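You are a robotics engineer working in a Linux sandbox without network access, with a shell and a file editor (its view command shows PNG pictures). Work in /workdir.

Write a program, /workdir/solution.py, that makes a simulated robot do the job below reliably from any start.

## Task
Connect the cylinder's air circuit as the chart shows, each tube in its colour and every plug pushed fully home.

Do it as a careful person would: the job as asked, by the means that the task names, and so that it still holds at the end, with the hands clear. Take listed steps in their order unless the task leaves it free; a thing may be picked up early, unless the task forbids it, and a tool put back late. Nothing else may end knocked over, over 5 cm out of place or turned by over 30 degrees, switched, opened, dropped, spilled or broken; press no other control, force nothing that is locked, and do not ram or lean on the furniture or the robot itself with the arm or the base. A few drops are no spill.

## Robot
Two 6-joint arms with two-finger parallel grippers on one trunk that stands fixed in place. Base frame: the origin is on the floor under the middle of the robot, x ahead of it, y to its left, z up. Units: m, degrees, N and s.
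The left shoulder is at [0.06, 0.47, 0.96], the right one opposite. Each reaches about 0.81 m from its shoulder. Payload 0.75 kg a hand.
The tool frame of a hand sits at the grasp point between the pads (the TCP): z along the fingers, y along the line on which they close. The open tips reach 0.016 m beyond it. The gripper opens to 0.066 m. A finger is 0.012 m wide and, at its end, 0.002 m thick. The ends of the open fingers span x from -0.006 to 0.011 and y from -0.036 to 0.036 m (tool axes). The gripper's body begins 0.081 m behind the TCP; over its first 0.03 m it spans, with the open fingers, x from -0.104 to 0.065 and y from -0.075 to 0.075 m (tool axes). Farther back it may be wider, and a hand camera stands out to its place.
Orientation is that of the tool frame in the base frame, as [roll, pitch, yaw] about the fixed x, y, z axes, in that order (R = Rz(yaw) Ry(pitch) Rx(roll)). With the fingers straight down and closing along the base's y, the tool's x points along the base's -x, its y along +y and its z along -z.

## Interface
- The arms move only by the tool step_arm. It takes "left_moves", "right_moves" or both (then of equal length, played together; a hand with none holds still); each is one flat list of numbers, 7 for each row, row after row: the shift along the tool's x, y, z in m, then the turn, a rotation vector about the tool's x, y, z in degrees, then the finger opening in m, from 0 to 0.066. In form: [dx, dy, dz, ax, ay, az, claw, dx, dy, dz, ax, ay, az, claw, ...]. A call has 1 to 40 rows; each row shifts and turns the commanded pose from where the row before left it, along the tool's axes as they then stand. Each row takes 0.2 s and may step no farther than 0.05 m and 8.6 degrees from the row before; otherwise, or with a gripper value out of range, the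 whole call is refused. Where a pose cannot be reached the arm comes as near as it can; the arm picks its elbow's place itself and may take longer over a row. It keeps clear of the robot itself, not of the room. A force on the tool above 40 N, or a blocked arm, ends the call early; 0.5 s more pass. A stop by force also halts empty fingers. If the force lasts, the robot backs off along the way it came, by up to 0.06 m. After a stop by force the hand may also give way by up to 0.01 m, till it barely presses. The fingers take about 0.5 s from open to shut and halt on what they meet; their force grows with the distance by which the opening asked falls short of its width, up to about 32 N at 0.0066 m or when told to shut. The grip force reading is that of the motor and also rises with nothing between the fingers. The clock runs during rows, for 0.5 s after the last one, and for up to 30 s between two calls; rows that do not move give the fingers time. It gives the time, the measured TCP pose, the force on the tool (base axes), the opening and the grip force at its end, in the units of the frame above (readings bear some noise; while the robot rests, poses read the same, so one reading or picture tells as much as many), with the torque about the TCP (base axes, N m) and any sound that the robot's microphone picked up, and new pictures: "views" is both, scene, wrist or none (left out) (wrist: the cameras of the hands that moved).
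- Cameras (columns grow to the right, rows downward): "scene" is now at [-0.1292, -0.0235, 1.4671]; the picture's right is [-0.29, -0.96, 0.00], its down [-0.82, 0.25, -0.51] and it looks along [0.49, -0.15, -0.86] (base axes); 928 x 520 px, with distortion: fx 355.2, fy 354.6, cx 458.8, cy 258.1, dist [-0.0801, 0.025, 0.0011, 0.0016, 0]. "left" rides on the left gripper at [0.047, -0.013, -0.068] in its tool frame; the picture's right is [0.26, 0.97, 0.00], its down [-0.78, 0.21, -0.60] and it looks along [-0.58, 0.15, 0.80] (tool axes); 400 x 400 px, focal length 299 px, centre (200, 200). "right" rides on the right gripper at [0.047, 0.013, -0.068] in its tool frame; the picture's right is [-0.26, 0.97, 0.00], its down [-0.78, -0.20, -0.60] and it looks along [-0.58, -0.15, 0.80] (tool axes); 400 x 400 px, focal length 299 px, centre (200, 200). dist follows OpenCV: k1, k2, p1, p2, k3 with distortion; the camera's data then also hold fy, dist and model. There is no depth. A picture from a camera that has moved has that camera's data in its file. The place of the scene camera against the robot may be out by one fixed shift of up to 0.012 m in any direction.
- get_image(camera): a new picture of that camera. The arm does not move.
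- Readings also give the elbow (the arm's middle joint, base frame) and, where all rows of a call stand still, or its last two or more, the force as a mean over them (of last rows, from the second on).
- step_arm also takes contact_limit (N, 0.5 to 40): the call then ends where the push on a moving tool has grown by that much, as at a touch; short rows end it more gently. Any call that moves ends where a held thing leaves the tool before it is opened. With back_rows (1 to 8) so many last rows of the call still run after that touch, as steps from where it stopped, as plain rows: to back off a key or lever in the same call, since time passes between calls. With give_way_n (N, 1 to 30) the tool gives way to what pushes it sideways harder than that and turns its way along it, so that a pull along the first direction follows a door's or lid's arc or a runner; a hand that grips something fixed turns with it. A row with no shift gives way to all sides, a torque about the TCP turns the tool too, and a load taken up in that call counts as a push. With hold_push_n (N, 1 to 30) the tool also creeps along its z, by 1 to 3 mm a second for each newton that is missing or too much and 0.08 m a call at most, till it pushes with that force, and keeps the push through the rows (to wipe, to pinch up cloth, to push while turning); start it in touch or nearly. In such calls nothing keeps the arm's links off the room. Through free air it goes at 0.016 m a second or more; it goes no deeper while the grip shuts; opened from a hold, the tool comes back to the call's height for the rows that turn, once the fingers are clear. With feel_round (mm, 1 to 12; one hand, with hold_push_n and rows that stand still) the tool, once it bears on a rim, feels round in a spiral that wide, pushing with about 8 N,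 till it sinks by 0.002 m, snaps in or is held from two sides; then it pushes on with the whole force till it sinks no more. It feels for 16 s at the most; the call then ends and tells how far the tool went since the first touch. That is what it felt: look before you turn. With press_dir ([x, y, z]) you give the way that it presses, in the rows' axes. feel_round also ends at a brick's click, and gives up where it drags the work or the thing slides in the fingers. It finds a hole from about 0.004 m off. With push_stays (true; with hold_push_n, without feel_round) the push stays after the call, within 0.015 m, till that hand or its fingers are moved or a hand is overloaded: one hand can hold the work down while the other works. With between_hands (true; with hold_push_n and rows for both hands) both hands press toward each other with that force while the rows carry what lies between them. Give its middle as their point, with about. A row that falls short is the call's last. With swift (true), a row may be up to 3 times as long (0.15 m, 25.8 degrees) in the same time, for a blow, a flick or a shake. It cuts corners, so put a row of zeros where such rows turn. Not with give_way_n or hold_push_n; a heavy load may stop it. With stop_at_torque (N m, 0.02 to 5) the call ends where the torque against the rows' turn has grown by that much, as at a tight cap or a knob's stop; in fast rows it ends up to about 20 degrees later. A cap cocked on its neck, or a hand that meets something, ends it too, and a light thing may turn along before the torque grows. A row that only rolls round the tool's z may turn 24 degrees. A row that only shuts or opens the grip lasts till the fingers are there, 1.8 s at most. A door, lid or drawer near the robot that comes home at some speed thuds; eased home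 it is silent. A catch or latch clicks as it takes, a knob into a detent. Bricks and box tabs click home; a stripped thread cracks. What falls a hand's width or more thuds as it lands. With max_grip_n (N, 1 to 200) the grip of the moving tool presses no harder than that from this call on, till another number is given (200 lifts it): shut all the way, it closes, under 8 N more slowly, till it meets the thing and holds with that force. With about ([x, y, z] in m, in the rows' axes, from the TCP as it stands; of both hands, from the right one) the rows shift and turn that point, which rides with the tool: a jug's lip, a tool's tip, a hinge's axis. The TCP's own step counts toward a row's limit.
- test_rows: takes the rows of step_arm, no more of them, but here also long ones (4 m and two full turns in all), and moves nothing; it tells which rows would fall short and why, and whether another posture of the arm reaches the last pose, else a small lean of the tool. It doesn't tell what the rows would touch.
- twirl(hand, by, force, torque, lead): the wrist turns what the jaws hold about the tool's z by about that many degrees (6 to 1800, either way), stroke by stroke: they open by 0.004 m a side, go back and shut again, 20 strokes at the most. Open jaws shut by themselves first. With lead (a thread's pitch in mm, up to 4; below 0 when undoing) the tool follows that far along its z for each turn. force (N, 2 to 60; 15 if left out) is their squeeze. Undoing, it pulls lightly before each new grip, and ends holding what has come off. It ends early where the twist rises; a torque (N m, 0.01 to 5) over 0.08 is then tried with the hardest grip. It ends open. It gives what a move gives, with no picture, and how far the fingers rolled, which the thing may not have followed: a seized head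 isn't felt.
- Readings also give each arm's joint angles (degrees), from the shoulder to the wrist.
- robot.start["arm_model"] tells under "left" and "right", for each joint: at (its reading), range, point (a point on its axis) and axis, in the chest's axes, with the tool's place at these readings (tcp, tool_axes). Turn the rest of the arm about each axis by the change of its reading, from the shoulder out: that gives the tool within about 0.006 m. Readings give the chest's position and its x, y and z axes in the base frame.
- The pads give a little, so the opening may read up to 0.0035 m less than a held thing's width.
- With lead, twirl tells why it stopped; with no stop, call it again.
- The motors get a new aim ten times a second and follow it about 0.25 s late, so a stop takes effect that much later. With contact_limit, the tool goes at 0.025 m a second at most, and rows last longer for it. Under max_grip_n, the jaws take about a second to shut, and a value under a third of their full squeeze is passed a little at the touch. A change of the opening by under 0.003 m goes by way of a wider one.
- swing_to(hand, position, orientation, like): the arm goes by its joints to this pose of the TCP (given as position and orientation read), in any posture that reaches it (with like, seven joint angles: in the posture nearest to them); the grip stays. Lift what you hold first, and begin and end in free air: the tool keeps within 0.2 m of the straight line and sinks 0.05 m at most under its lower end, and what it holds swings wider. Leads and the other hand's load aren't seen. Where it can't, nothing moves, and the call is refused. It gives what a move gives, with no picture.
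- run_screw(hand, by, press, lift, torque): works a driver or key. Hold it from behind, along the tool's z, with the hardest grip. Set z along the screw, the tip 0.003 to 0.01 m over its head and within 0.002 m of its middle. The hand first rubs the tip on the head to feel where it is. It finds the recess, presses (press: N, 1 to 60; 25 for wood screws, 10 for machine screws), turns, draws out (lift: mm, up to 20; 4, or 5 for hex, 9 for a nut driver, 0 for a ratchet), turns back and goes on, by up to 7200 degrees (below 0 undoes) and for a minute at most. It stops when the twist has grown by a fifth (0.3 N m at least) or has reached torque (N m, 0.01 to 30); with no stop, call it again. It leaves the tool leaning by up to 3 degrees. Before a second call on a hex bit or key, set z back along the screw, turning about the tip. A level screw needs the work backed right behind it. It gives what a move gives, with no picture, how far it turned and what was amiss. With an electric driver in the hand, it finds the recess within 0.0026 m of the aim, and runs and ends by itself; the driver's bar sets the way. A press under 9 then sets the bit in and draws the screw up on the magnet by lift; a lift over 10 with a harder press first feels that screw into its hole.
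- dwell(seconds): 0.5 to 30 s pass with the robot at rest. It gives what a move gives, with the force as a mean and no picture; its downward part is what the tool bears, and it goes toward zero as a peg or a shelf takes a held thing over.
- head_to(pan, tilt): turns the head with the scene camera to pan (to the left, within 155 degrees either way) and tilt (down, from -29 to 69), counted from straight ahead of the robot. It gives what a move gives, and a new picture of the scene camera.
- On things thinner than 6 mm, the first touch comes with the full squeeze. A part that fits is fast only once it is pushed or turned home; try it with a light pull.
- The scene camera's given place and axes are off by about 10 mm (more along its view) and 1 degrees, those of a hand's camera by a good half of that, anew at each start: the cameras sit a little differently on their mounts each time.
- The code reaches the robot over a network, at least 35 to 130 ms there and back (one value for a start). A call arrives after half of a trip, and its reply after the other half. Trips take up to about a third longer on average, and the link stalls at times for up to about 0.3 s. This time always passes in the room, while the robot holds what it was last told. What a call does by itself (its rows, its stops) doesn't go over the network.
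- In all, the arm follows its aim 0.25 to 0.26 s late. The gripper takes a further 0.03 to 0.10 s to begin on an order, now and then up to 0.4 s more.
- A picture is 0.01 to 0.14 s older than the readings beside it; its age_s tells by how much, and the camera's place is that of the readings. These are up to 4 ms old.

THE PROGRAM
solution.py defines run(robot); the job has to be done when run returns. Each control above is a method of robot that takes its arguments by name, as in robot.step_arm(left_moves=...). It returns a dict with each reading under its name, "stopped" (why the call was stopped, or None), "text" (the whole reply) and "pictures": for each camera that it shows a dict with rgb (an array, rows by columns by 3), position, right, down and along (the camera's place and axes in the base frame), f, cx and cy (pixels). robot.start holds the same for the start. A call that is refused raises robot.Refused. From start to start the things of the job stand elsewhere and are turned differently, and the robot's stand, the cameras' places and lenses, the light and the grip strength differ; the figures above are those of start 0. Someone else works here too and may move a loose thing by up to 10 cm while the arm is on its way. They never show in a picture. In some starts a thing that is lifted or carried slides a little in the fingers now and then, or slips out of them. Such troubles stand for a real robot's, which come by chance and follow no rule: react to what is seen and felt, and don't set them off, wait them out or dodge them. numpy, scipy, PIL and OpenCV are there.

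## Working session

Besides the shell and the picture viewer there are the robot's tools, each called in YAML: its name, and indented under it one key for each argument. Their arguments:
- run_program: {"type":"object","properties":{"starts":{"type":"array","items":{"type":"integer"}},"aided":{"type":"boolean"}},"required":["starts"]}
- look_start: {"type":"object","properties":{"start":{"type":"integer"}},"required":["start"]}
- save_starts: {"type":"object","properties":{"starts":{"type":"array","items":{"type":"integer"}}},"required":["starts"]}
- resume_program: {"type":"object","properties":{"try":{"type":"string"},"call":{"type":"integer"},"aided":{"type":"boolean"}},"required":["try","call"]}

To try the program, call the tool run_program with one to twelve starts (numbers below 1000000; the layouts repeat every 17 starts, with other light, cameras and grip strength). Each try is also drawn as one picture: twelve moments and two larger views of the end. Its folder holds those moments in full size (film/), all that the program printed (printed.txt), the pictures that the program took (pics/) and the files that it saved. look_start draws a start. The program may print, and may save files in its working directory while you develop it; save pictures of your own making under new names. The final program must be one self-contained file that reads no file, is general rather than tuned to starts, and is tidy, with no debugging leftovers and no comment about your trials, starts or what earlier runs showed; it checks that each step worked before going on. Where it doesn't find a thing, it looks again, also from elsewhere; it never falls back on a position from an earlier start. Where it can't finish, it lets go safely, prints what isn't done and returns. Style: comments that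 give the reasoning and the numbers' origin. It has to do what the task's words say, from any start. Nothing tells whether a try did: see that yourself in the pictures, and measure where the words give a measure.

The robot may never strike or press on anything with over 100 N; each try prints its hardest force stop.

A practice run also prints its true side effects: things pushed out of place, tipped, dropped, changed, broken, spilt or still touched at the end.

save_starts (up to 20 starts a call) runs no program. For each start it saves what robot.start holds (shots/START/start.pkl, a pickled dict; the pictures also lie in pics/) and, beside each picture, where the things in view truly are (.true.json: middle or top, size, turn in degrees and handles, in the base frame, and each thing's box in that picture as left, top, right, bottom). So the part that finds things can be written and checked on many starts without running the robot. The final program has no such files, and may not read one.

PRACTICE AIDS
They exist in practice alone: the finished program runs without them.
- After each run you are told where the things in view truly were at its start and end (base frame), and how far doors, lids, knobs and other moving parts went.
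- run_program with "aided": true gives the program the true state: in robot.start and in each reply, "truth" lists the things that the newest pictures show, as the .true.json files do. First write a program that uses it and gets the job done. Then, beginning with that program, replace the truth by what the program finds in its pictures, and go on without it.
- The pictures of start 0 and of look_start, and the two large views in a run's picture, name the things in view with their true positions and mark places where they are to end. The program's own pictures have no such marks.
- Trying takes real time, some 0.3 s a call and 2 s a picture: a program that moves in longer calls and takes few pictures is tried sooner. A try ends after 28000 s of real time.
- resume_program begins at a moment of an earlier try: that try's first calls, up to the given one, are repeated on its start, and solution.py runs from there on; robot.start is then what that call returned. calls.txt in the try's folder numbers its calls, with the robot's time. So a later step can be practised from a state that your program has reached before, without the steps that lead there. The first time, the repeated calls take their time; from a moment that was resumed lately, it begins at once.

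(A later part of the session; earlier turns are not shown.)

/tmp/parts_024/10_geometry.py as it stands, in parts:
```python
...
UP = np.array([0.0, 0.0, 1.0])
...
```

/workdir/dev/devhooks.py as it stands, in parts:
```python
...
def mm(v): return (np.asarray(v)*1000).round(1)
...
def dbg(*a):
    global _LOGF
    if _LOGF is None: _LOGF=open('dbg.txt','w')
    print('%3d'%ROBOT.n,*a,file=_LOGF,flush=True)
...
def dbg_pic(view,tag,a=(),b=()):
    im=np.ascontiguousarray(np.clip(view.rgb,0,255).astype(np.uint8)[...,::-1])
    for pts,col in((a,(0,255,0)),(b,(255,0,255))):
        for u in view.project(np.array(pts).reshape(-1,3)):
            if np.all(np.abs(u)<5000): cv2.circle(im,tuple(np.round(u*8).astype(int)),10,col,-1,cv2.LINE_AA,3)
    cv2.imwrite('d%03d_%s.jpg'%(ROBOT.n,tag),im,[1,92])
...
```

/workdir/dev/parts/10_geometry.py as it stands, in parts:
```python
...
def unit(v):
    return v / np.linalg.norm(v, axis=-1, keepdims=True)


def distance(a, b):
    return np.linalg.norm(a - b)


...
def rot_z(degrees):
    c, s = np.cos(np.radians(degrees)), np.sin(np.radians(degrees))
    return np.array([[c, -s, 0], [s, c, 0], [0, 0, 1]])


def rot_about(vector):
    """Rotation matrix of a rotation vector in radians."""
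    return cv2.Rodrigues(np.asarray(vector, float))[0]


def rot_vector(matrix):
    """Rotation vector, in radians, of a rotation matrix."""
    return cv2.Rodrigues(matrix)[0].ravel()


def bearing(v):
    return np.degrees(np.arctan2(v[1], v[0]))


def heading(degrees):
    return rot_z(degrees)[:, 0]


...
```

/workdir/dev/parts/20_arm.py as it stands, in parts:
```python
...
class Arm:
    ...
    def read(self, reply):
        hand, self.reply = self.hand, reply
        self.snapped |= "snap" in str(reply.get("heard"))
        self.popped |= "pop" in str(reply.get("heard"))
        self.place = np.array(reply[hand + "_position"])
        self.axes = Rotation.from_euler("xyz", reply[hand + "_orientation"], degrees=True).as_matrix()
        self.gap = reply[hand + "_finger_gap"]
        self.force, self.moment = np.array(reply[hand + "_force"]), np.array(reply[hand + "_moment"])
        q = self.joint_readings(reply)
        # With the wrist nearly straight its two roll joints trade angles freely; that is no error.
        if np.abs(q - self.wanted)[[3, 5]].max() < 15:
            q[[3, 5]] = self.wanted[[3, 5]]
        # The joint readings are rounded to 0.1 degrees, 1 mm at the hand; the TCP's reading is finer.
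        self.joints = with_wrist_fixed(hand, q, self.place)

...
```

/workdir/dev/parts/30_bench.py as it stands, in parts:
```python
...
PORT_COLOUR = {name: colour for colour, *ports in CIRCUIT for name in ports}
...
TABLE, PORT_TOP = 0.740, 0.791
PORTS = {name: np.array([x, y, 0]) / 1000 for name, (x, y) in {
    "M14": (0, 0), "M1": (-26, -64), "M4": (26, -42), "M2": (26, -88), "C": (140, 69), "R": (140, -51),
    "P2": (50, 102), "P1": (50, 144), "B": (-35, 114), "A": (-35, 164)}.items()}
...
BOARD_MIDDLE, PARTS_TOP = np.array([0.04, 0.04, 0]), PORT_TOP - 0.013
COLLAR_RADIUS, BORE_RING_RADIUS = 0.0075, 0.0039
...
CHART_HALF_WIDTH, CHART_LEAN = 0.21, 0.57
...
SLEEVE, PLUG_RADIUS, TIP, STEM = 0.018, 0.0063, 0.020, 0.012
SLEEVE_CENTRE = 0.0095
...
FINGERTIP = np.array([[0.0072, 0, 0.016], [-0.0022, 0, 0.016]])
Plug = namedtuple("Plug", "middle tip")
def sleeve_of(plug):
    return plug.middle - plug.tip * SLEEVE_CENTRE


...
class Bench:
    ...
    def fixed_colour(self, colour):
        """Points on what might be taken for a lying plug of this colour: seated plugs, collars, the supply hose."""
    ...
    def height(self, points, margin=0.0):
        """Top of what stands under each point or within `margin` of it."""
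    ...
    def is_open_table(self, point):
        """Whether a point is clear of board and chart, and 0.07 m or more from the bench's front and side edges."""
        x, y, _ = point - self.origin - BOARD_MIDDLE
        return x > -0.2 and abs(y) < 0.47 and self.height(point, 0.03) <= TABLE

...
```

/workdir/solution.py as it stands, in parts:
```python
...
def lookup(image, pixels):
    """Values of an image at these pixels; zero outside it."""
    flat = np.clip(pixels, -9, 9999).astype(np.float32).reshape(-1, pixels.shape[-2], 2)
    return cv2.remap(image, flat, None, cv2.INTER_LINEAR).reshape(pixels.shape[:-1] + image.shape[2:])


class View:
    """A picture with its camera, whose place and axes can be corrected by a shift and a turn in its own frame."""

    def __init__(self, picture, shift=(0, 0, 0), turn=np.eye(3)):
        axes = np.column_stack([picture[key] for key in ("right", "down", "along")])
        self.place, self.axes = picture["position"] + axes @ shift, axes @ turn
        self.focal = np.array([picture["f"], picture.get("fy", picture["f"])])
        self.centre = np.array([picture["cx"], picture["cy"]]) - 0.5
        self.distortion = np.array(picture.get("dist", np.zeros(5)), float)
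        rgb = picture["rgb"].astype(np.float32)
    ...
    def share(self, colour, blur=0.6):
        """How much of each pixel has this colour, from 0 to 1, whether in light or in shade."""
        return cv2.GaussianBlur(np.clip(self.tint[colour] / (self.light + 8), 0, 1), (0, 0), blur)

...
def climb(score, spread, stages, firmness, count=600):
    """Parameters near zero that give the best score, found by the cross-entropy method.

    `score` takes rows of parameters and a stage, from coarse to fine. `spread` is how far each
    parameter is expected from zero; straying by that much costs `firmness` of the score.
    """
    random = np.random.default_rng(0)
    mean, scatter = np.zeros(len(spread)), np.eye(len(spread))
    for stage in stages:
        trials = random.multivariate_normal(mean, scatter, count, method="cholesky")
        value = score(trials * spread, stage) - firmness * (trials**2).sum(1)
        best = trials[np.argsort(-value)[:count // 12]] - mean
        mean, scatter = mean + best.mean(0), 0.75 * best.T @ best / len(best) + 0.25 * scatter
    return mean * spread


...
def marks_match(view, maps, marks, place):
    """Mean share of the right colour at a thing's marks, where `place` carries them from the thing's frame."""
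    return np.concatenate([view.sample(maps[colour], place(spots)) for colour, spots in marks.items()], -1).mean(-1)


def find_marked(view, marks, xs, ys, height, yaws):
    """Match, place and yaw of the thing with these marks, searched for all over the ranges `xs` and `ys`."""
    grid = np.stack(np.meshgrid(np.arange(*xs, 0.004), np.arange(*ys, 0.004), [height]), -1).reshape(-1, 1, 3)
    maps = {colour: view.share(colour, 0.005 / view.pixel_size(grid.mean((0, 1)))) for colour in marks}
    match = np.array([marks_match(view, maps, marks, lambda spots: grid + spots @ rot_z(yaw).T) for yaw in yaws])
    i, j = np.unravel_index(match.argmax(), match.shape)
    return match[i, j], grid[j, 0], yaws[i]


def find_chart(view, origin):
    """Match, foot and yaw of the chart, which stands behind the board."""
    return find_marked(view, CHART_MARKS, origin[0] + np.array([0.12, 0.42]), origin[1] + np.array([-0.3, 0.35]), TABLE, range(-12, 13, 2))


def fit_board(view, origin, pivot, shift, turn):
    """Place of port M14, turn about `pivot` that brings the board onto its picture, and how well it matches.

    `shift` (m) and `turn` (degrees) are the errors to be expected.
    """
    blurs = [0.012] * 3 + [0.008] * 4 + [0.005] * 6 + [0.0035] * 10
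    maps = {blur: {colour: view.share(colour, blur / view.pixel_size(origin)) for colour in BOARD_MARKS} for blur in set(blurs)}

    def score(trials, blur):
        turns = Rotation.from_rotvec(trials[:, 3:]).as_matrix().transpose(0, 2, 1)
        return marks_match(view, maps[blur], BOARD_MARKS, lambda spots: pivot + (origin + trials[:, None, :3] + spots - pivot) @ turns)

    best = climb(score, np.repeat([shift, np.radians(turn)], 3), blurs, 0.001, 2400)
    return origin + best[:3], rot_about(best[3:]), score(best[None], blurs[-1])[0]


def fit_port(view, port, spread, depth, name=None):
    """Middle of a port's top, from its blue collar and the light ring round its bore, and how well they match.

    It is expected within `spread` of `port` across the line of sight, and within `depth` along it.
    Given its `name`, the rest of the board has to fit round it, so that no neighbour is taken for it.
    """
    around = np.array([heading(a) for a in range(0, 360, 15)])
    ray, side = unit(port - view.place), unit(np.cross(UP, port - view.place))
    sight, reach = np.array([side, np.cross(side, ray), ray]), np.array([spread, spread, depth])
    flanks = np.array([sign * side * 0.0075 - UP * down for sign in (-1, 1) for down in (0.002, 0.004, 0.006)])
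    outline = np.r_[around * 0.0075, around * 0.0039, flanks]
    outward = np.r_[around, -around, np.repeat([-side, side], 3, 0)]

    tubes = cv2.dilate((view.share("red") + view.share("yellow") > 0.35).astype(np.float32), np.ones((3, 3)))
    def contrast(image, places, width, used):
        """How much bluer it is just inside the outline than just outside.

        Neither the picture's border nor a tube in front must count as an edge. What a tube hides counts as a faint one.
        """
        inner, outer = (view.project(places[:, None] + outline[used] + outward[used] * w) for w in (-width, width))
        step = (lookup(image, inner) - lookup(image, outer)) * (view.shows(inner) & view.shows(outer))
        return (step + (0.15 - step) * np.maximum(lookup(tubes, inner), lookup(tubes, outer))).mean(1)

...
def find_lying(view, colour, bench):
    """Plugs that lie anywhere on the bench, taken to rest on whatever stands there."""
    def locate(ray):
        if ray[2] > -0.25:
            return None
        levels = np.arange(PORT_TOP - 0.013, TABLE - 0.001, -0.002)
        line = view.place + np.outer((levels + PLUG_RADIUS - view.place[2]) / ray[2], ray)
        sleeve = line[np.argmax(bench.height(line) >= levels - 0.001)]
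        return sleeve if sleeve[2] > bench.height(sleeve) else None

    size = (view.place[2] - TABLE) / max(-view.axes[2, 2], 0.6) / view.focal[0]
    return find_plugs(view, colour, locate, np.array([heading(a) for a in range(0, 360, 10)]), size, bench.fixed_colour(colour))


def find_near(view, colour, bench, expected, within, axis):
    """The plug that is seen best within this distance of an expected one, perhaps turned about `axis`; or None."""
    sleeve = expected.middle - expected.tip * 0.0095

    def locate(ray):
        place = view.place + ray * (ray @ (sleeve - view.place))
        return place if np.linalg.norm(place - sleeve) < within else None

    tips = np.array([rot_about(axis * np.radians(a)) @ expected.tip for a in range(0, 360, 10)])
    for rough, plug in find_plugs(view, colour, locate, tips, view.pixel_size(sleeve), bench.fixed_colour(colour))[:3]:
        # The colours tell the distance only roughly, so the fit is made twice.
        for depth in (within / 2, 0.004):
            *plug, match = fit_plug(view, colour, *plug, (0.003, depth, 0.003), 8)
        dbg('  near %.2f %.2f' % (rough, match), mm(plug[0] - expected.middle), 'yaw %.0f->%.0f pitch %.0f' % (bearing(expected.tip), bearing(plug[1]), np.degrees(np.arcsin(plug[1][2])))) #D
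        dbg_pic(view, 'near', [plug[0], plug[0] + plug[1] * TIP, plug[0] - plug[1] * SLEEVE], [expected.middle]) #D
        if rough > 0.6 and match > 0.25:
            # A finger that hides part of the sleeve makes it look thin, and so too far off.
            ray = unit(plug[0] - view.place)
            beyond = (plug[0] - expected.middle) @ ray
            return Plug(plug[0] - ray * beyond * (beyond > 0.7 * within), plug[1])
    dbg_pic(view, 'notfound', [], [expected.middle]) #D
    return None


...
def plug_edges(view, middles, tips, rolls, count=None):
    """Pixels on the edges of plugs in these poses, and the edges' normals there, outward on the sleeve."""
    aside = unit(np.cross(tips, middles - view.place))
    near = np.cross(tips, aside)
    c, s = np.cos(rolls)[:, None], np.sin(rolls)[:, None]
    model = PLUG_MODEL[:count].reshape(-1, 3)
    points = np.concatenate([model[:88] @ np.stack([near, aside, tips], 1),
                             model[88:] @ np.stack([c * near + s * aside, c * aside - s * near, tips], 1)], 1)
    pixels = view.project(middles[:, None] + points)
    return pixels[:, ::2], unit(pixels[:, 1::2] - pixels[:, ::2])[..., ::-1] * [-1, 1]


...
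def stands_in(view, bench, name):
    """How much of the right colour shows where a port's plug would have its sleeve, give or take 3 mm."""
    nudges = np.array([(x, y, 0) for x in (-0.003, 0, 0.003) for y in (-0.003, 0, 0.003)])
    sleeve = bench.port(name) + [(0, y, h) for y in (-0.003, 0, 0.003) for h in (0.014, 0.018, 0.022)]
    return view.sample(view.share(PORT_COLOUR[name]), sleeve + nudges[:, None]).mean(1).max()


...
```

```bash
cd /workdir/dev && python3 - <<'E'
from edit import sub
import os; print(open('edit.py').read())
E
python3 - <<'E'
p='/workdir/dev/parts/30_bench.py'; s=open(p).read()
a='''        """Whether a point is clear of board and chart, and 0.07 m or more from the bench's front and side edges."""
'''
b='''        """Whether a point is well clear of the board, the chart and the bench's edges.

        Those are 0.27 m in front of the board's middle and over 0.5 m to either side.
        """
'''
assert a in s; open(p,'w').write(s.replace(a,b))
E
cat > parts/40_vision.py <<'E'
# ---------------------------------------------------------------------------------------------------- Vision

# Coloured spots on the board, from the top of port M14: the ports' collars, the button and the main valve's body.
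BOARD_MARKS = {
    "blue": np.array(list(PORTS.values())) - UP * 0.003,
    "green": np.array([(50, 186, -1)]) / 1000,
    "teal": np.array([(30, -15, -13), (30, -65, -13), (-5, -22, -13), (-20, -92, -13), (-42, -85, -13)]) / 1000}
# Coloured spots of the chart's drawing, in mm to the left of the middle of its foot and above it.
CHART_MARKS = {colour: np.array([(h * CHART_LEAN, y, h) for y, h in spots]) / 1000 for colour, spots in {
    "green": [(150, 123)], "teal": [(-58, 63), (-142, 60), (-113, 86)], "yellow": [(23, 127), (-9, 104)],
    "blue": [(142, 155), (183, 121), (42, 53), (-42, 43)],
    "red": [(27, 179), (-31, 158), (-89, 136), (-138, 144)]}.items()}
# A plug's look from afar, as (distance ahead of its middle in mm, distance aside, weight): colour on the sleeve
# and on the tube behind it, none beside them or on the metal ahead. A perfect plug matches 1.5, a bare tube 0.8.
PLUG_PATTERN = np.array([(s, t, 1 / 12) for s in (-2.5, -7, -11.5, -16) for t in (-4, 0, 4)]
                        + [(s, 0, 0.5 / 3) for s in (-23, -27, -31)]
                        + [(s, t, -0.8 / 6) for s in (-3, -9, -15) for t in (-10, 10)]
                        + [(s, t, -0.6 / 5) for s, t in ((4, -4), (4, 4), (7, 0), (11, 0), (16, 0))]
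                        + [(s, t, -0.4 / 4) for s in (-24, -29) for t in (-6.5, 6.5)])
# How many points of the plug's edge model lie on its sleeve, and how many on sleeve and stem, which are round.
SLEEVE_POINTS, ROUND_POINTS = 28, 44


def lookup(image, pixels):
    """Values of an image at these pixels; zero outside it."""
    flat = np.clip(pixels, -9, 9999).astype(np.float32).reshape(-1, pixels.shape[-2], 2)
    return cv2.remap(image, flat, None, cv2.INTER_LINEAR).reshape(pixels.shape[:-1] + image.shape[2:])


def edge_normals(pixels):
    """From pairs of pixels along edges, the first of each pair and the edge's normal there."""
    return pixels[:, ::2], unit(pixels[:, 1::2] - pixels[:, ::2])[..., ::-1] * [-1, 1]


def edge_pairs(a, b, count):
    """Points spread along the edge from `a` to `b`, each with a point just beyond it that gives the direction."""
    return [a + np.outer([i, i + 0.1], b - a) / (count + 1) for i in range(1, count + 1)]


class View:
    """A picture with its camera, whose place and axes can be corrected by a shift and a turn in its own frame."""

    def __init__(self, picture, shift=(0, 0, 0), turn=NO_TURN):
        axes = np.column_stack([picture[key] for key in ("right", "down", "along")])
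        self.place, self.axes = picture["position"] + axes @ shift, axes @ turn
        self.focal = np.array([picture["f"], picture.get("fy", picture["f"])])
        self.centre = np.array([picture["cx"], picture["cy"]]) - 0.5
        self.distortion = np.array(picture.get("dist", np.zeros(5)), float)
        rgb = picture["rgb"].astype(np.float32)
        # Bench, board and wall are grey, so the nearly grey pixels give the camera's colour cast.
        high = rgb.max(2)
        grey = (high - rgb.min(2) < 0.25 * high) & (high > 70) & (high < 245)
        if grey.sum() > 500:
            rgb /= np.median(rgb[grey] / rgb[grey].mean(1, keepdims=True), 0)
        r, g, b = np.moveaxis(rgb, 2, 0)
        self.rgb, self.light, self.edge_maps = rgb, rgb.max(2), {}
        # Each tint is about zero on grey and on the other colours, and is scaled so that on its own
        # colour it equals the brightness.
        self.tint = {"red": (r - 1.3 * g + 0.3 * b) / 0.8, "yellow": (np.minimum(r, g) - b) / 0.7,
                     "blue": (b - np.maximum(r, g)) / 0.5, "teal": (g - r - np.abs(g - b)) / 0.55,
                     "green": (g - np.maximum(r, b)) / 0.45}

    def share(self, colour, blur=0.6):
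        """How much of each pixel has this colour, from 0 to 1, whether in light or in shade."""
        return cv2.GaussianBlur(np.clip(self.tint[colour] / (self.light + 8), 0, 1), (0, 0), blur)

    def shares(self, colours, blur, point):
        """The share of each of these colours, blurred by a length that is taken at the distance of `point`."""
        return {colour: self.share(colour, blur / self.pixel_size(point)) for colour in colours}

    def edges(self, blur):
        """Crests of the colour gradient, from 0 to 1, as vectors at twice its angle, so that its sign drops out."""
        if blur not in self.edge_maps:
            # The square root evens out the grain between light and shade.
            image = cv2.GaussianBlur(np.sqrt(self.rgb + 8), (0, 0), blur)
            x, y = (cv2.Sobel(image, -1, *order) * blur / 8 for order in ((1, 0), (0, 1)))
            size = np.sqrt((x * x + y * y).sum(2)) + 1e-6
            crest = (size / (cv2.dilate(size, np.ones((3, 3))) + 0.02)) ** 2 * size / (size + 0.15)
            doubled = np.dstack([(x * x - y * y).sum(2), 2 * (x * y).sum(2)])
            self.edge_maps[blur] = doubled * (crest / size**2)[..., None]
        return self.edge_maps[blur]

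    def project(self, points):
        local = (points - self.place) @ self.axes
        x, y = np.moveaxis(local[..., :2] / np.maximum(local[..., 2:], 1e-3), -1, 0)
        if self.distortion.any():
            k1, k2, p1, p2, k3 = self.distortion
            rr = x * x + y * y
            radial = 1 + rr * (k1 + rr * (k2 + rr * k3))
            x, y = (x * radial + 2 * p1 * x * y + p2 * (rr + 2 * x * x),
                    y * radial + p1 * (rr + 2 * y * y) + 2 * p2 * x * y)
        return np.stack([x, y], -1) * self.focal + self.centre

    def shows(self, pixels, margin=0):
        return np.all((margin <= pixels) & (pixels <= np.array(self.light.shape[::-1]) - 1 - margin), -1)

    def sample(self, image, points):
        return lookup(image, self.project(points))

    def rays(self, pixels):
        plain = ((pixels - self.centre) / self.focal).reshape(-1, 1, 2)
        flat = cv2.undistortPoints(plain, np.eye(3), self.distortion)[:, 0]
        return unit(np.c_[flat, np.ones(len(flat))] @ self.axes.T)

    def pixel_size(self, point):
        return (point - self.place) @ self.axes[:, 2] / self.focal[0]


def climb(score, spread, stages, firmness, count=600):
    """Parameters near zero that give the best score, found by the cross-entropy method.

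    `score` takes rows of parameters and a stage, from coarse to fine. `spread` is how far each
    parameter is expected from zero; straying by that much costs `firmness` of the score.
    """
    random = np.random.default_rng(0)
    mean, scatter = np.zeros(len(spread)), np.eye(len(spread))
    for stage in stages:
        guesses = random.multivariate_normal(mean, scatter, count, method="cholesky")
        value = score(guesses * spread, stage) - firmness * (guesses**2).sum(1)
        best = guesses[np.argsort(-value)[:count // 12]] - mean
        mean, scatter = mean + best.mean(0), 0.75 * best.T @ best / len(best) + 0.25 * scatter
    return mean * spread


def camera_shift(view, place, axes, gap):
    """How far a hand camera sits from its given place, by the outline of the last 11 mm of the black fingers."""
    front, rear = FINGERTIP + [0, gap / 2, 0]
    outline = [front + [0.0024, 0.0062, -0.011], front + [0, 0.002, 0], front, rear, rear + [-0.0027, 0, -0.011]]
    pairs = np.array([pair for edge in zip(outline, outline[1:], (6, 1, 6, 4)) for pair in edge_pairs(*edge)])
    points = place + np.r_[pairs, pairs[:, ::-1] * [1, -1, 1]].reshape(-1, 3) @ axes.T
    # All that is brighter than 110 is simply not finger.
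    light = np.sqrt(np.minimum(cv2.GaussianBlur(view.light, (0, 0), 0.6), 110) / 110)

    def score(shifts, width):
        pixels, outward = edge_normals(view.project(points - (shifts @ view.axes.T)[:, None]))
        return np.mean([lookup(light, pixels + outward * w) - lookup(light, pixels - outward * w)
                        for w in (width / 2, width)], (0, 2))

    return climb(score, np.array([0.005, 0.005, 0.012]), [16] * 3 + [8] * 4 + [4] * 4 + [1.5] * 8, 0.002, 2400)


def marks_match(view, shares, marks, place):
    """Mean share of the right colour at a thing's marks, where `place` carries them from the thing's frame."""
    return np.concatenate([view.sample(shares[colour], place(spots)) for colour, spots in marks.items()], -1).mean(-1)


def find_marked(view, marks, xs, ys, height, yaws):
    """Match, place and yaw of the thing with these marks, searched for all over the ranges `xs` and `ys`."""
    grid = np.stack(np.meshgrid(np.arange(*xs, 0.004), np.arange(*ys, 0.004), [height]), -1).reshape(-1, 1, 3)
    shares = view.shares(marks, 0.005, grid.mean((0, 1)))
    match = np.array([marks_match(view, shares, marks, lambda spots: grid + spots @ rot_z(yaw).T) for yaw in yaws])
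    i, j = np.unravel_index(match.argmax(), match.shape)
    return match[i, j], grid[j, 0], yaws[i]


def find_chart(view, origin):
    """Match, foot and yaw of the chart, which stands behind the board."""
    xs, ys = origin[0] + np.array([0.12, 0.42]), origin[1] + np.array([-0.3, 0.35])
    return find_marked(view, CHART_MARKS, xs, ys, TABLE, range(-12, 13, 2))


def fit_board(view, origin, pivot, shift, turn):
    """Place of port M14, turn about `pivot` that brings the board onto its picture, and how well it matches.

    `shift` and `turn` are the errors to be expected.
    """
    blurs = [0.012] * 3 + [0.008] * 4 + [0.005] * 6 + [0.0035] * 10
    shares = {blur: view.shares(BOARD_MARKS, blur, origin) for blur in set(blurs)}

    def score(guesses, blur):
        origins, turns = origin + guesses[:, None, :3], Rotation.from_rotvec(guesses[:, 3:]).inv().as_matrix()
        return marks_match(view, shares[blur], BOARD_MARKS, lambda spots: pivot + (origins + spots - pivot) @ turns)

    best = climb(score, np.repeat([shift, np.radians(turn)], 3), blurs, 0.001, 2400)
    return origin + best[:3], rot_about(best[3:]), score(best[None], blurs[-1])[0]


def fit_port(view, port, spread, depth, name=None):
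    """Middle of a port's top, from its blue collar and the light ring round its bore, and how well they match.

    It is expected within `spread` of `port` across the line of sight, and within `depth` along it.
    Given its `name`, the rest of the board has to fit round it, so that no neighbour is taken for it.
    """
    around = np.array([heading(a) for a in range(0, 360, 15)])
    ray, side = unit(port - view.place), unit(np.cross(UP, port - view.place))
    sight, reach = np.array([side, np.cross(side, ray), ray]), np.array([spread, spread, depth])
    flanks = np.array([sign * side * COLLAR_RADIUS - UP * down for sign in (-1, 1) for down in (0.002, 0.004, 0.006)])
    outline = np.r_[around * COLLAR_RADIUS, around * BORE_RING_RADIUS, flanks]
    outward = np.r_[around, -around, np.repeat([-side, side], 3, 0)]
    tubes = cv2.dilate((view.share("red") + view.share("yellow") > 0.35).astype(np.float32), np.ones((3, 3)))

    def contrast(image, places, width, used):
        """How much bluer it is just inside the outline than just outside.

        The picture's border must not count as an edge. What a tube in front hides counts as a faint one.
        """
        inner, outer = (view.project(places[:, None] + outline[used] + outward[used] * w) for w in (-width, width))
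        step = (lookup(image, inner) - lookup(image, outer)) * (view.shows(inner) & view.shows(outer))
        return (step + (0.15 - step) * np.maximum(lookup(tubes, inner), lookup(tubes, outer))).mean(1)

    # First the best place on a grid that reaches twice as far as expected, then the exact edges.
    counts = (2 * reach / [0.0008, 0.0008, 0.005] + 0.5).astype(int)
    grid = np.stack(np.meshgrid(*[np.arange(-n, n + 1) * 2 / max(n, 1) for n in counts]), -1).reshape(-1, 3)
    grid = grid[np.linalg.norm(grid, axis=1) <= 2]
    places = port + grid * reach @ sight
    rough = contrast(view.share("blue", 1.2), places, 0.0016, slice(0, None, 2)) - 0.02 * (grid**2).sum(1)
    if name:
        shares = view.shares(BOARD_MARKS, 0.002, port)
        rough += 2 * marks_match(view, shares, BOARD_MARKS, lambda spots: places[:, None] - PORTS[name] + spots)
    port = places[rough.argmax()]
    used = view.shows(view.project(port + outline), 6)
    if used.mean() < 0.29:
        return port, 0
    tint = cv2.GaussianBlur(view.tint["blue"], (0, 0), 0.6)
    tint /= max(np.percentile(view.sample(tint, port + around * (COLLAR_RADIUS + BORE_RING_RADIUS) / 2), 85), 30)
    port = port + climb(lambda shifts, width: contrast(tint, port + shifts @ sight, width, used),
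                        np.minimum(reach, [0.002, 0.002, 0.004]), [0.0012] * 5 + [0.0007] * 12, 0.0005) @ sight
    return port, contrast(view.share("blue"), port[None], 0.0012, used)[0]


def refine_board(view, origin, turn, pivot):
    """Like fit_board, but exact, from single ports in a hand camera's view. The third value is how many agree."""
    layout = np.array(list(PORTS.values()))

    def places(pose):
        return pivot + (pose[:3] + layout - pivot) @ rot_about(pose[3:]).T

    def misses(pose, pixels, seen):
        # A turn of 0.15 rad weighs as much as a pixel; that only matters if few ports are seen.
        return np.r_[(view.project(places(pose)) - pixels)[seen].ravel(), pose[3:] / 0.15]

    pose = np.r_[origin, rot_vector(turn)]
    for spread in (0.008, 0.003):
        ports, matches = zip(*(fit_port(view, port, spread, spread) for port in places(pose)))
        pixels, seen = view.project(np.array(ports)), np.array(matches) > 0.13
        pose = least_squares(misses, pose, loss="soft_l1", x_scale=0.01, args=(pixels, seen)).x
    agree = seen & (np.linalg.norm(view.project(places(pose)) - pixels, axis=1) < 2)
    return pose[:3], rot_about(pose[3:]), agree.sum()


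def plug_model():
    """Pairs of points along a plug's edges, with x toward the eye and z toward the tip: sleeve, stem, hex nut.

    An edge is given by its ends, as (radius in mm, degrees round, mm ahead of the middle), and a number of points.
    """
    r, back, nut, end = np.array([PLUG_RADIUS, -SLEEVE, TIP - STEM, TIP]) * 1000
    sleeve = [(r, 86, 0), (r, 86, back + 3), (4.5, 86, back), (2.8, 86, back)]
    sleeve += [(radius, -angle, ahead) for radius, angle, ahead in reversed(sleeve)] + [(r, 0, 0), sleeve[0]]
    edges = list(zip(sleeve, sleeve[1:], (8, 2, 1, 0, 1, 2, 8, 3, 3)))
    for side in (-1, 1):
        edges.append(((2.9, 88 * side, nut + 1.5), (2.9, 88 * side, end - 0.6), 6))
        edges.append(((2.4, 0, end), (2.4, 45 * side, end), 2))
    edges += [((7.5, a, ahead), (7.5, a + 60, ahead), 4) for a in (-90, -30, 30) for ahead in (0, nut)]
    edges += [((7.5, a, 0), (7.5, a, nut), 3) for a in (-90, -30, 30, 90)]
    pairs = []
    for *ends, count in edges:
        pairs += edge_pairs(*(heading(angle) * radius + UP * ahead for radius, angle, ahead in ends), count)
    return np.array(pairs) / 1000


PLUG_MODEL = plug_model()


def plug_edges(view, middles, tips, rolls, count=None):
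    """Pixels on the edges of plugs in these poses, and the edges' normals there, outward on the sleeve."""
    aside = unit(np.cross(tips, middles - view.place))
    near = np.cross(tips, aside)
    c, s = np.cos(rolls)[:, None], np.sin(rolls)[:, None]
    facing, rolled = np.stack([near, aside, tips], 1), np.stack([c * near + s * aside, c * aside - s * near, tips], 1)
    round_parts, nut = (part.reshape(-1, 3) for part in np.split(PLUG_MODEL[:count], [ROUND_POINTS]))
    return edge_normals(view.project(middles[:, None] + np.concatenate([round_parts @ facing, nut @ rolled], 1)))


def fit_plug(view, colour, plug, shift, turn):
    """A plug that is expected within `shift` and `turn` of this one, and how well it matches (0.35 to 0.6 if clear).

    The sleeve's colour finds it. Its pitch toward the camera only shows in the nut, so a second fit takes all edges.
    """
    share, size = view.share(colour), view.pixel_size(plug.middle)
    aside = unit(np.cross(plug.tip, plug.middle - view.place))
    across = np.array([aside, np.cross(aside, plug.tip)])

    def poses(guesses):
        sight = np.array([aside, unit(plug.middle - view.place), plug.tip])
        return plug.middle + guesses[:, :3] @ sight, unit(plug.tip + guesses[:, 3:5] @ across), guesses[:, 5]

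    def colour_step(guesses, width):
        pixels, outward = plug_edges(view, *poses(guesses), SLEEVE_POINTS)
        outward *= max(width / size, 1.3)
        return (lookup(share, pixels - outward) - lookup(share, pixels + outward)).mean(1)

    def edge_strength(guesses, blur):
        pixels, normals = plug_edges(view, *poses(guesses))
        x, y = np.moveaxis(normals, -1, 0)
        doubled = np.stack([x * x - y * y, 2 * x * y], -1)
        return np.maximum((lookup(view.edges(blur), pixels) * doubled).sum(-1), 0).mean(1)

    spread = np.r_[np.broadcast_to(shift, 3), np.radians([turn, 3, 1])]
    middles, tips, _ = poses(climb(colour_step, spread, [0.002] * 4 + [0.001] * 8, 0.003)[None])
    plug = Plug(middles[0], tips[0])
    spread = np.r_[0.0005, 0.004, 0.0005, np.radians([1.5, 7, 15])]
    best = climb(edge_strength, spread, [1.6] * 5 + [1.0] * 6 + [0.7] * 12, 0.0005, 1200)[None]
    middles, tips, _ = poses(best)
    return Plug(middles[0], tips[0]), min(edge_strength(best, 0.7)[0], colour_step(best, 0.001)[0])


def find_plugs(view, colour, bench, locate, tips, size):
    """Loose plugs of a colour as (match, plug), the best first.

    `locate` gives the place of a sleeve that is seen along a ray, or None. `tips` are the
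    directions in which it may point, and `size` is about what a pixel spans there.
    """
    share = view.share(colour, 0.4)
    for point in bench.fixed_colour(colour):
        if view.pixel_size(point) > 1e-4:
            centre, radius = np.round(view.project(point) * 8).astype(int), int(8 * 0.009 / view.pixel_size(point))
            cv2.circle(share, centre, radius, 0, -1, shift=3)
    # Blurred by 4 mm, a sleeve stands out from its thinner tube.
    blurred = cv2.GaussianBlur(share, (0, 0), np.clip(0.004 / size, 1.2, 12))
    peaks = np.argwhere((blurred > 0.3) & (blurred == cv2.dilate(blurred, np.ones((5, 5)))))[:, ::-1]
    nudges = np.array([(x, y, 0) for x in range(-4, 5, 2) for y in range(-4, 5, 2)]) @ view.axes.T / 1000
    ahead, aside = PLUG_PATTERN[:, :1] / 1000 + SLEEVE_CENTRE, PLUG_PATTERN[:, 1:2] / 1000
    found, distinct = [], []
    for ray in view.rays(peaks.astype(float)) if len(peaks) else ():
        sleeve = locate(ray)
        if sleeve is None:
            continue
        pattern = tips[:, None] * ahead + unit(np.cross(tips, ray))[:, None] * aside
        match = view.sample(share, sleeve + nudges[:, None, None] + pattern) @ PLUG_PATTERN[:, 2]
        i, j = np.unravel_index(match.argmax(), match.shape)
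        sleeve = locate(unit(sleeve + nudges[i] - view.place))
        if sleeve is not None:
            found.append((match[i, j], Plug(sleeve + tips[j] * SLEEVE_CENTRE, tips[j])))
    for match, plug in sorted(found, key=lambda pair: -pair[0]):
        if all(distance(plug.middle, other.middle) > 0.02 for _, other in distinct):
            distinct.append((match, plug))
    return distinct


def find_lying(view, colour, bench):
    """Plugs that lie anywhere on the bench, taken to rest on whatever stands there."""
    levels = np.arange(PARTS_TOP, TABLE - 0.001, -0.002)

    def resting_on(level, ray):
        return view.place + np.multiply.outer((level + PLUG_RADIUS - view.place[2]) / ray[2], ray)

    def locate(ray):
        if ray[2] > -0.25:
            return None
        # If the ray meets a part's side, the plug overhangs that part's edge. Nothing lies on what is above the ports.
        tops = bench.height(resting_on(levels, ray))
        top = tops[np.argmax(tops >= levels - 0.001)]
        return resting_on(min(top, PARTS_TOP), ray) if top <= PORT_TOP else None

    size = (view.place[2] - TABLE) / max(-view.axes[2, 2], 0.6) / view.focal[0]
    return find_plugs(view, colour, bench, locate, np.array([heading(a) for a in range(0, 360, 10)]), size)


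def find_near(view, colour, bench, expected, within, axis):
    """The plug that is seen best within this distance of an expected one, perhaps turned about `axis`; or None."""
    sleeve = sleeve_of(expected)

    def locate(ray):
        place = view.place + ray * (ray @ (sleeve - view.place))
        return place if distance(place, sleeve) < within else None

    tips = np.array([rot_about(axis * np.radians(a)) @ expected.tip for a in range(0, 360, 10)])
    for rough, plug in find_plugs(view, colour, bench, locate, tips, view.pixel_size(sleeve))[:3]:
        # The colours tell the distance only roughly, so the fit is made twice.
        for depth in (within / 2, 0.004):
            plug, match = fit_plug(view, colour, plug, (0.003, depth, 0.003), 8)
        dbg('  near %.2f %.2f' % (rough, match), mm(plug[0] - expected.middle), 'yaw %.0f->%.0f pitch %.0f' % (bearing(expected.tip), bearing(plug[1]), np.degrees(np.arcsin(plug[1][2])))) #D
        dbg_pic(view, 'near', [plug[0], plug[0] + plug[1] * TIP, plug[0] - plug[1] * SLEEVE], [expected.middle]) #D
        # A bend of tube passes neither test well. A plug passes one of them amply, even if it is partly hidden.
        if min(rough / 0.6, match / 0.25) > 1 and (rough > 0.8 or match > 0.33):
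            return plug
    dbg_pic(view, 'notfound', [], [expected.middle]) #D
    return None


def stands_in(view, bench, name):
    """How much of the right colour shows where a port's plug would have its sleeve, give or take 3 mm."""
    steps = (-0.003, 0, 0.003)
    nudges = np.array(list(product(steps, steps, [0])))
    sleeve = bench.port(name) + list(product([0], steps, (0.014, 0.018, 0.022)))
    return view.sample(view.share(PORT_COLOUR[name]), sleeve + nudges[:, None]).mean(1).max()


def shows_plugged(view, bench, name):
    """Whether a plug stands in a port. Its sleeve gives over 0.75; a blue collar or a tube gives at most 0.55."""
    return stands_in(view, bench, name) > 0.68


def gaps_between(view, colour, points):
    """For each two points, the widest break in pixels, up to 30, on the best way between them along this colour."""
    away = cv2.distanceTransform((view.share(colour, 0.4) < 0.17).astype(np.uint8), cv2.DIST_L2, 5)
    columns, rows = np.clip(np.round(view.project(np.array(points))), 0, np.array(away.shape[::-1]) - 1).astype(int).T
    gaps = np.zeros((len(points), len(points)))
    for reach in range(1, 16):
        parts = cv2.connectedComponents((away <= reach).astype(np.uint8))[1][rows, columns]
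        gaps += 2 * ((parts[:, None] != parts) | (parts == 0))
    return gaps


E
grep -v '#D$' parts/40_vision.py | awk 'length>120{print FNR": "length}'
cd /workdir; python3 - <<'E'
import glob,re,collections
P=collections.defaultdict(list)
for d in glob.glob('runs/024_start*'):
    for l in open(d+'/dbg.txt'):
        if l.split()[1:2]==['chart']:
            for n,s,v in re.findall(r' ([A-Z]\d*)(\*?) (\d\.\d\d)',l): P[s].append(float(v))
import numpy as np
for s in P: print(repr(s),len(P[s]),np.percentile(P[s],[0,0.5,2,10,50,90,98,99.5,100]))
E
```

```text
def sub(f,a,b):
    f='/workdir/dev/parts/'+f; s=open(f).read(); assert s.count(a)==1,(f,a,s.count(a)); open(f,'w').write(s.replace(a,b))
def between(f,a,b,new):
    f='/workdir/dev/parts/'+f; s=open(f).read(); i=s.index(a); j=len(s) if b is None else s.index(b,i); open(f,'w').write(s[:i]+new+s[j:])

'' 762 [0.      0.      0.      0.      0.26    0.5     0.57    0.60195 0.62   ]
'*' 478 [0.45 0.54 0.66 0.77 0.83 0.86 0.88 0.88 0.89]
```

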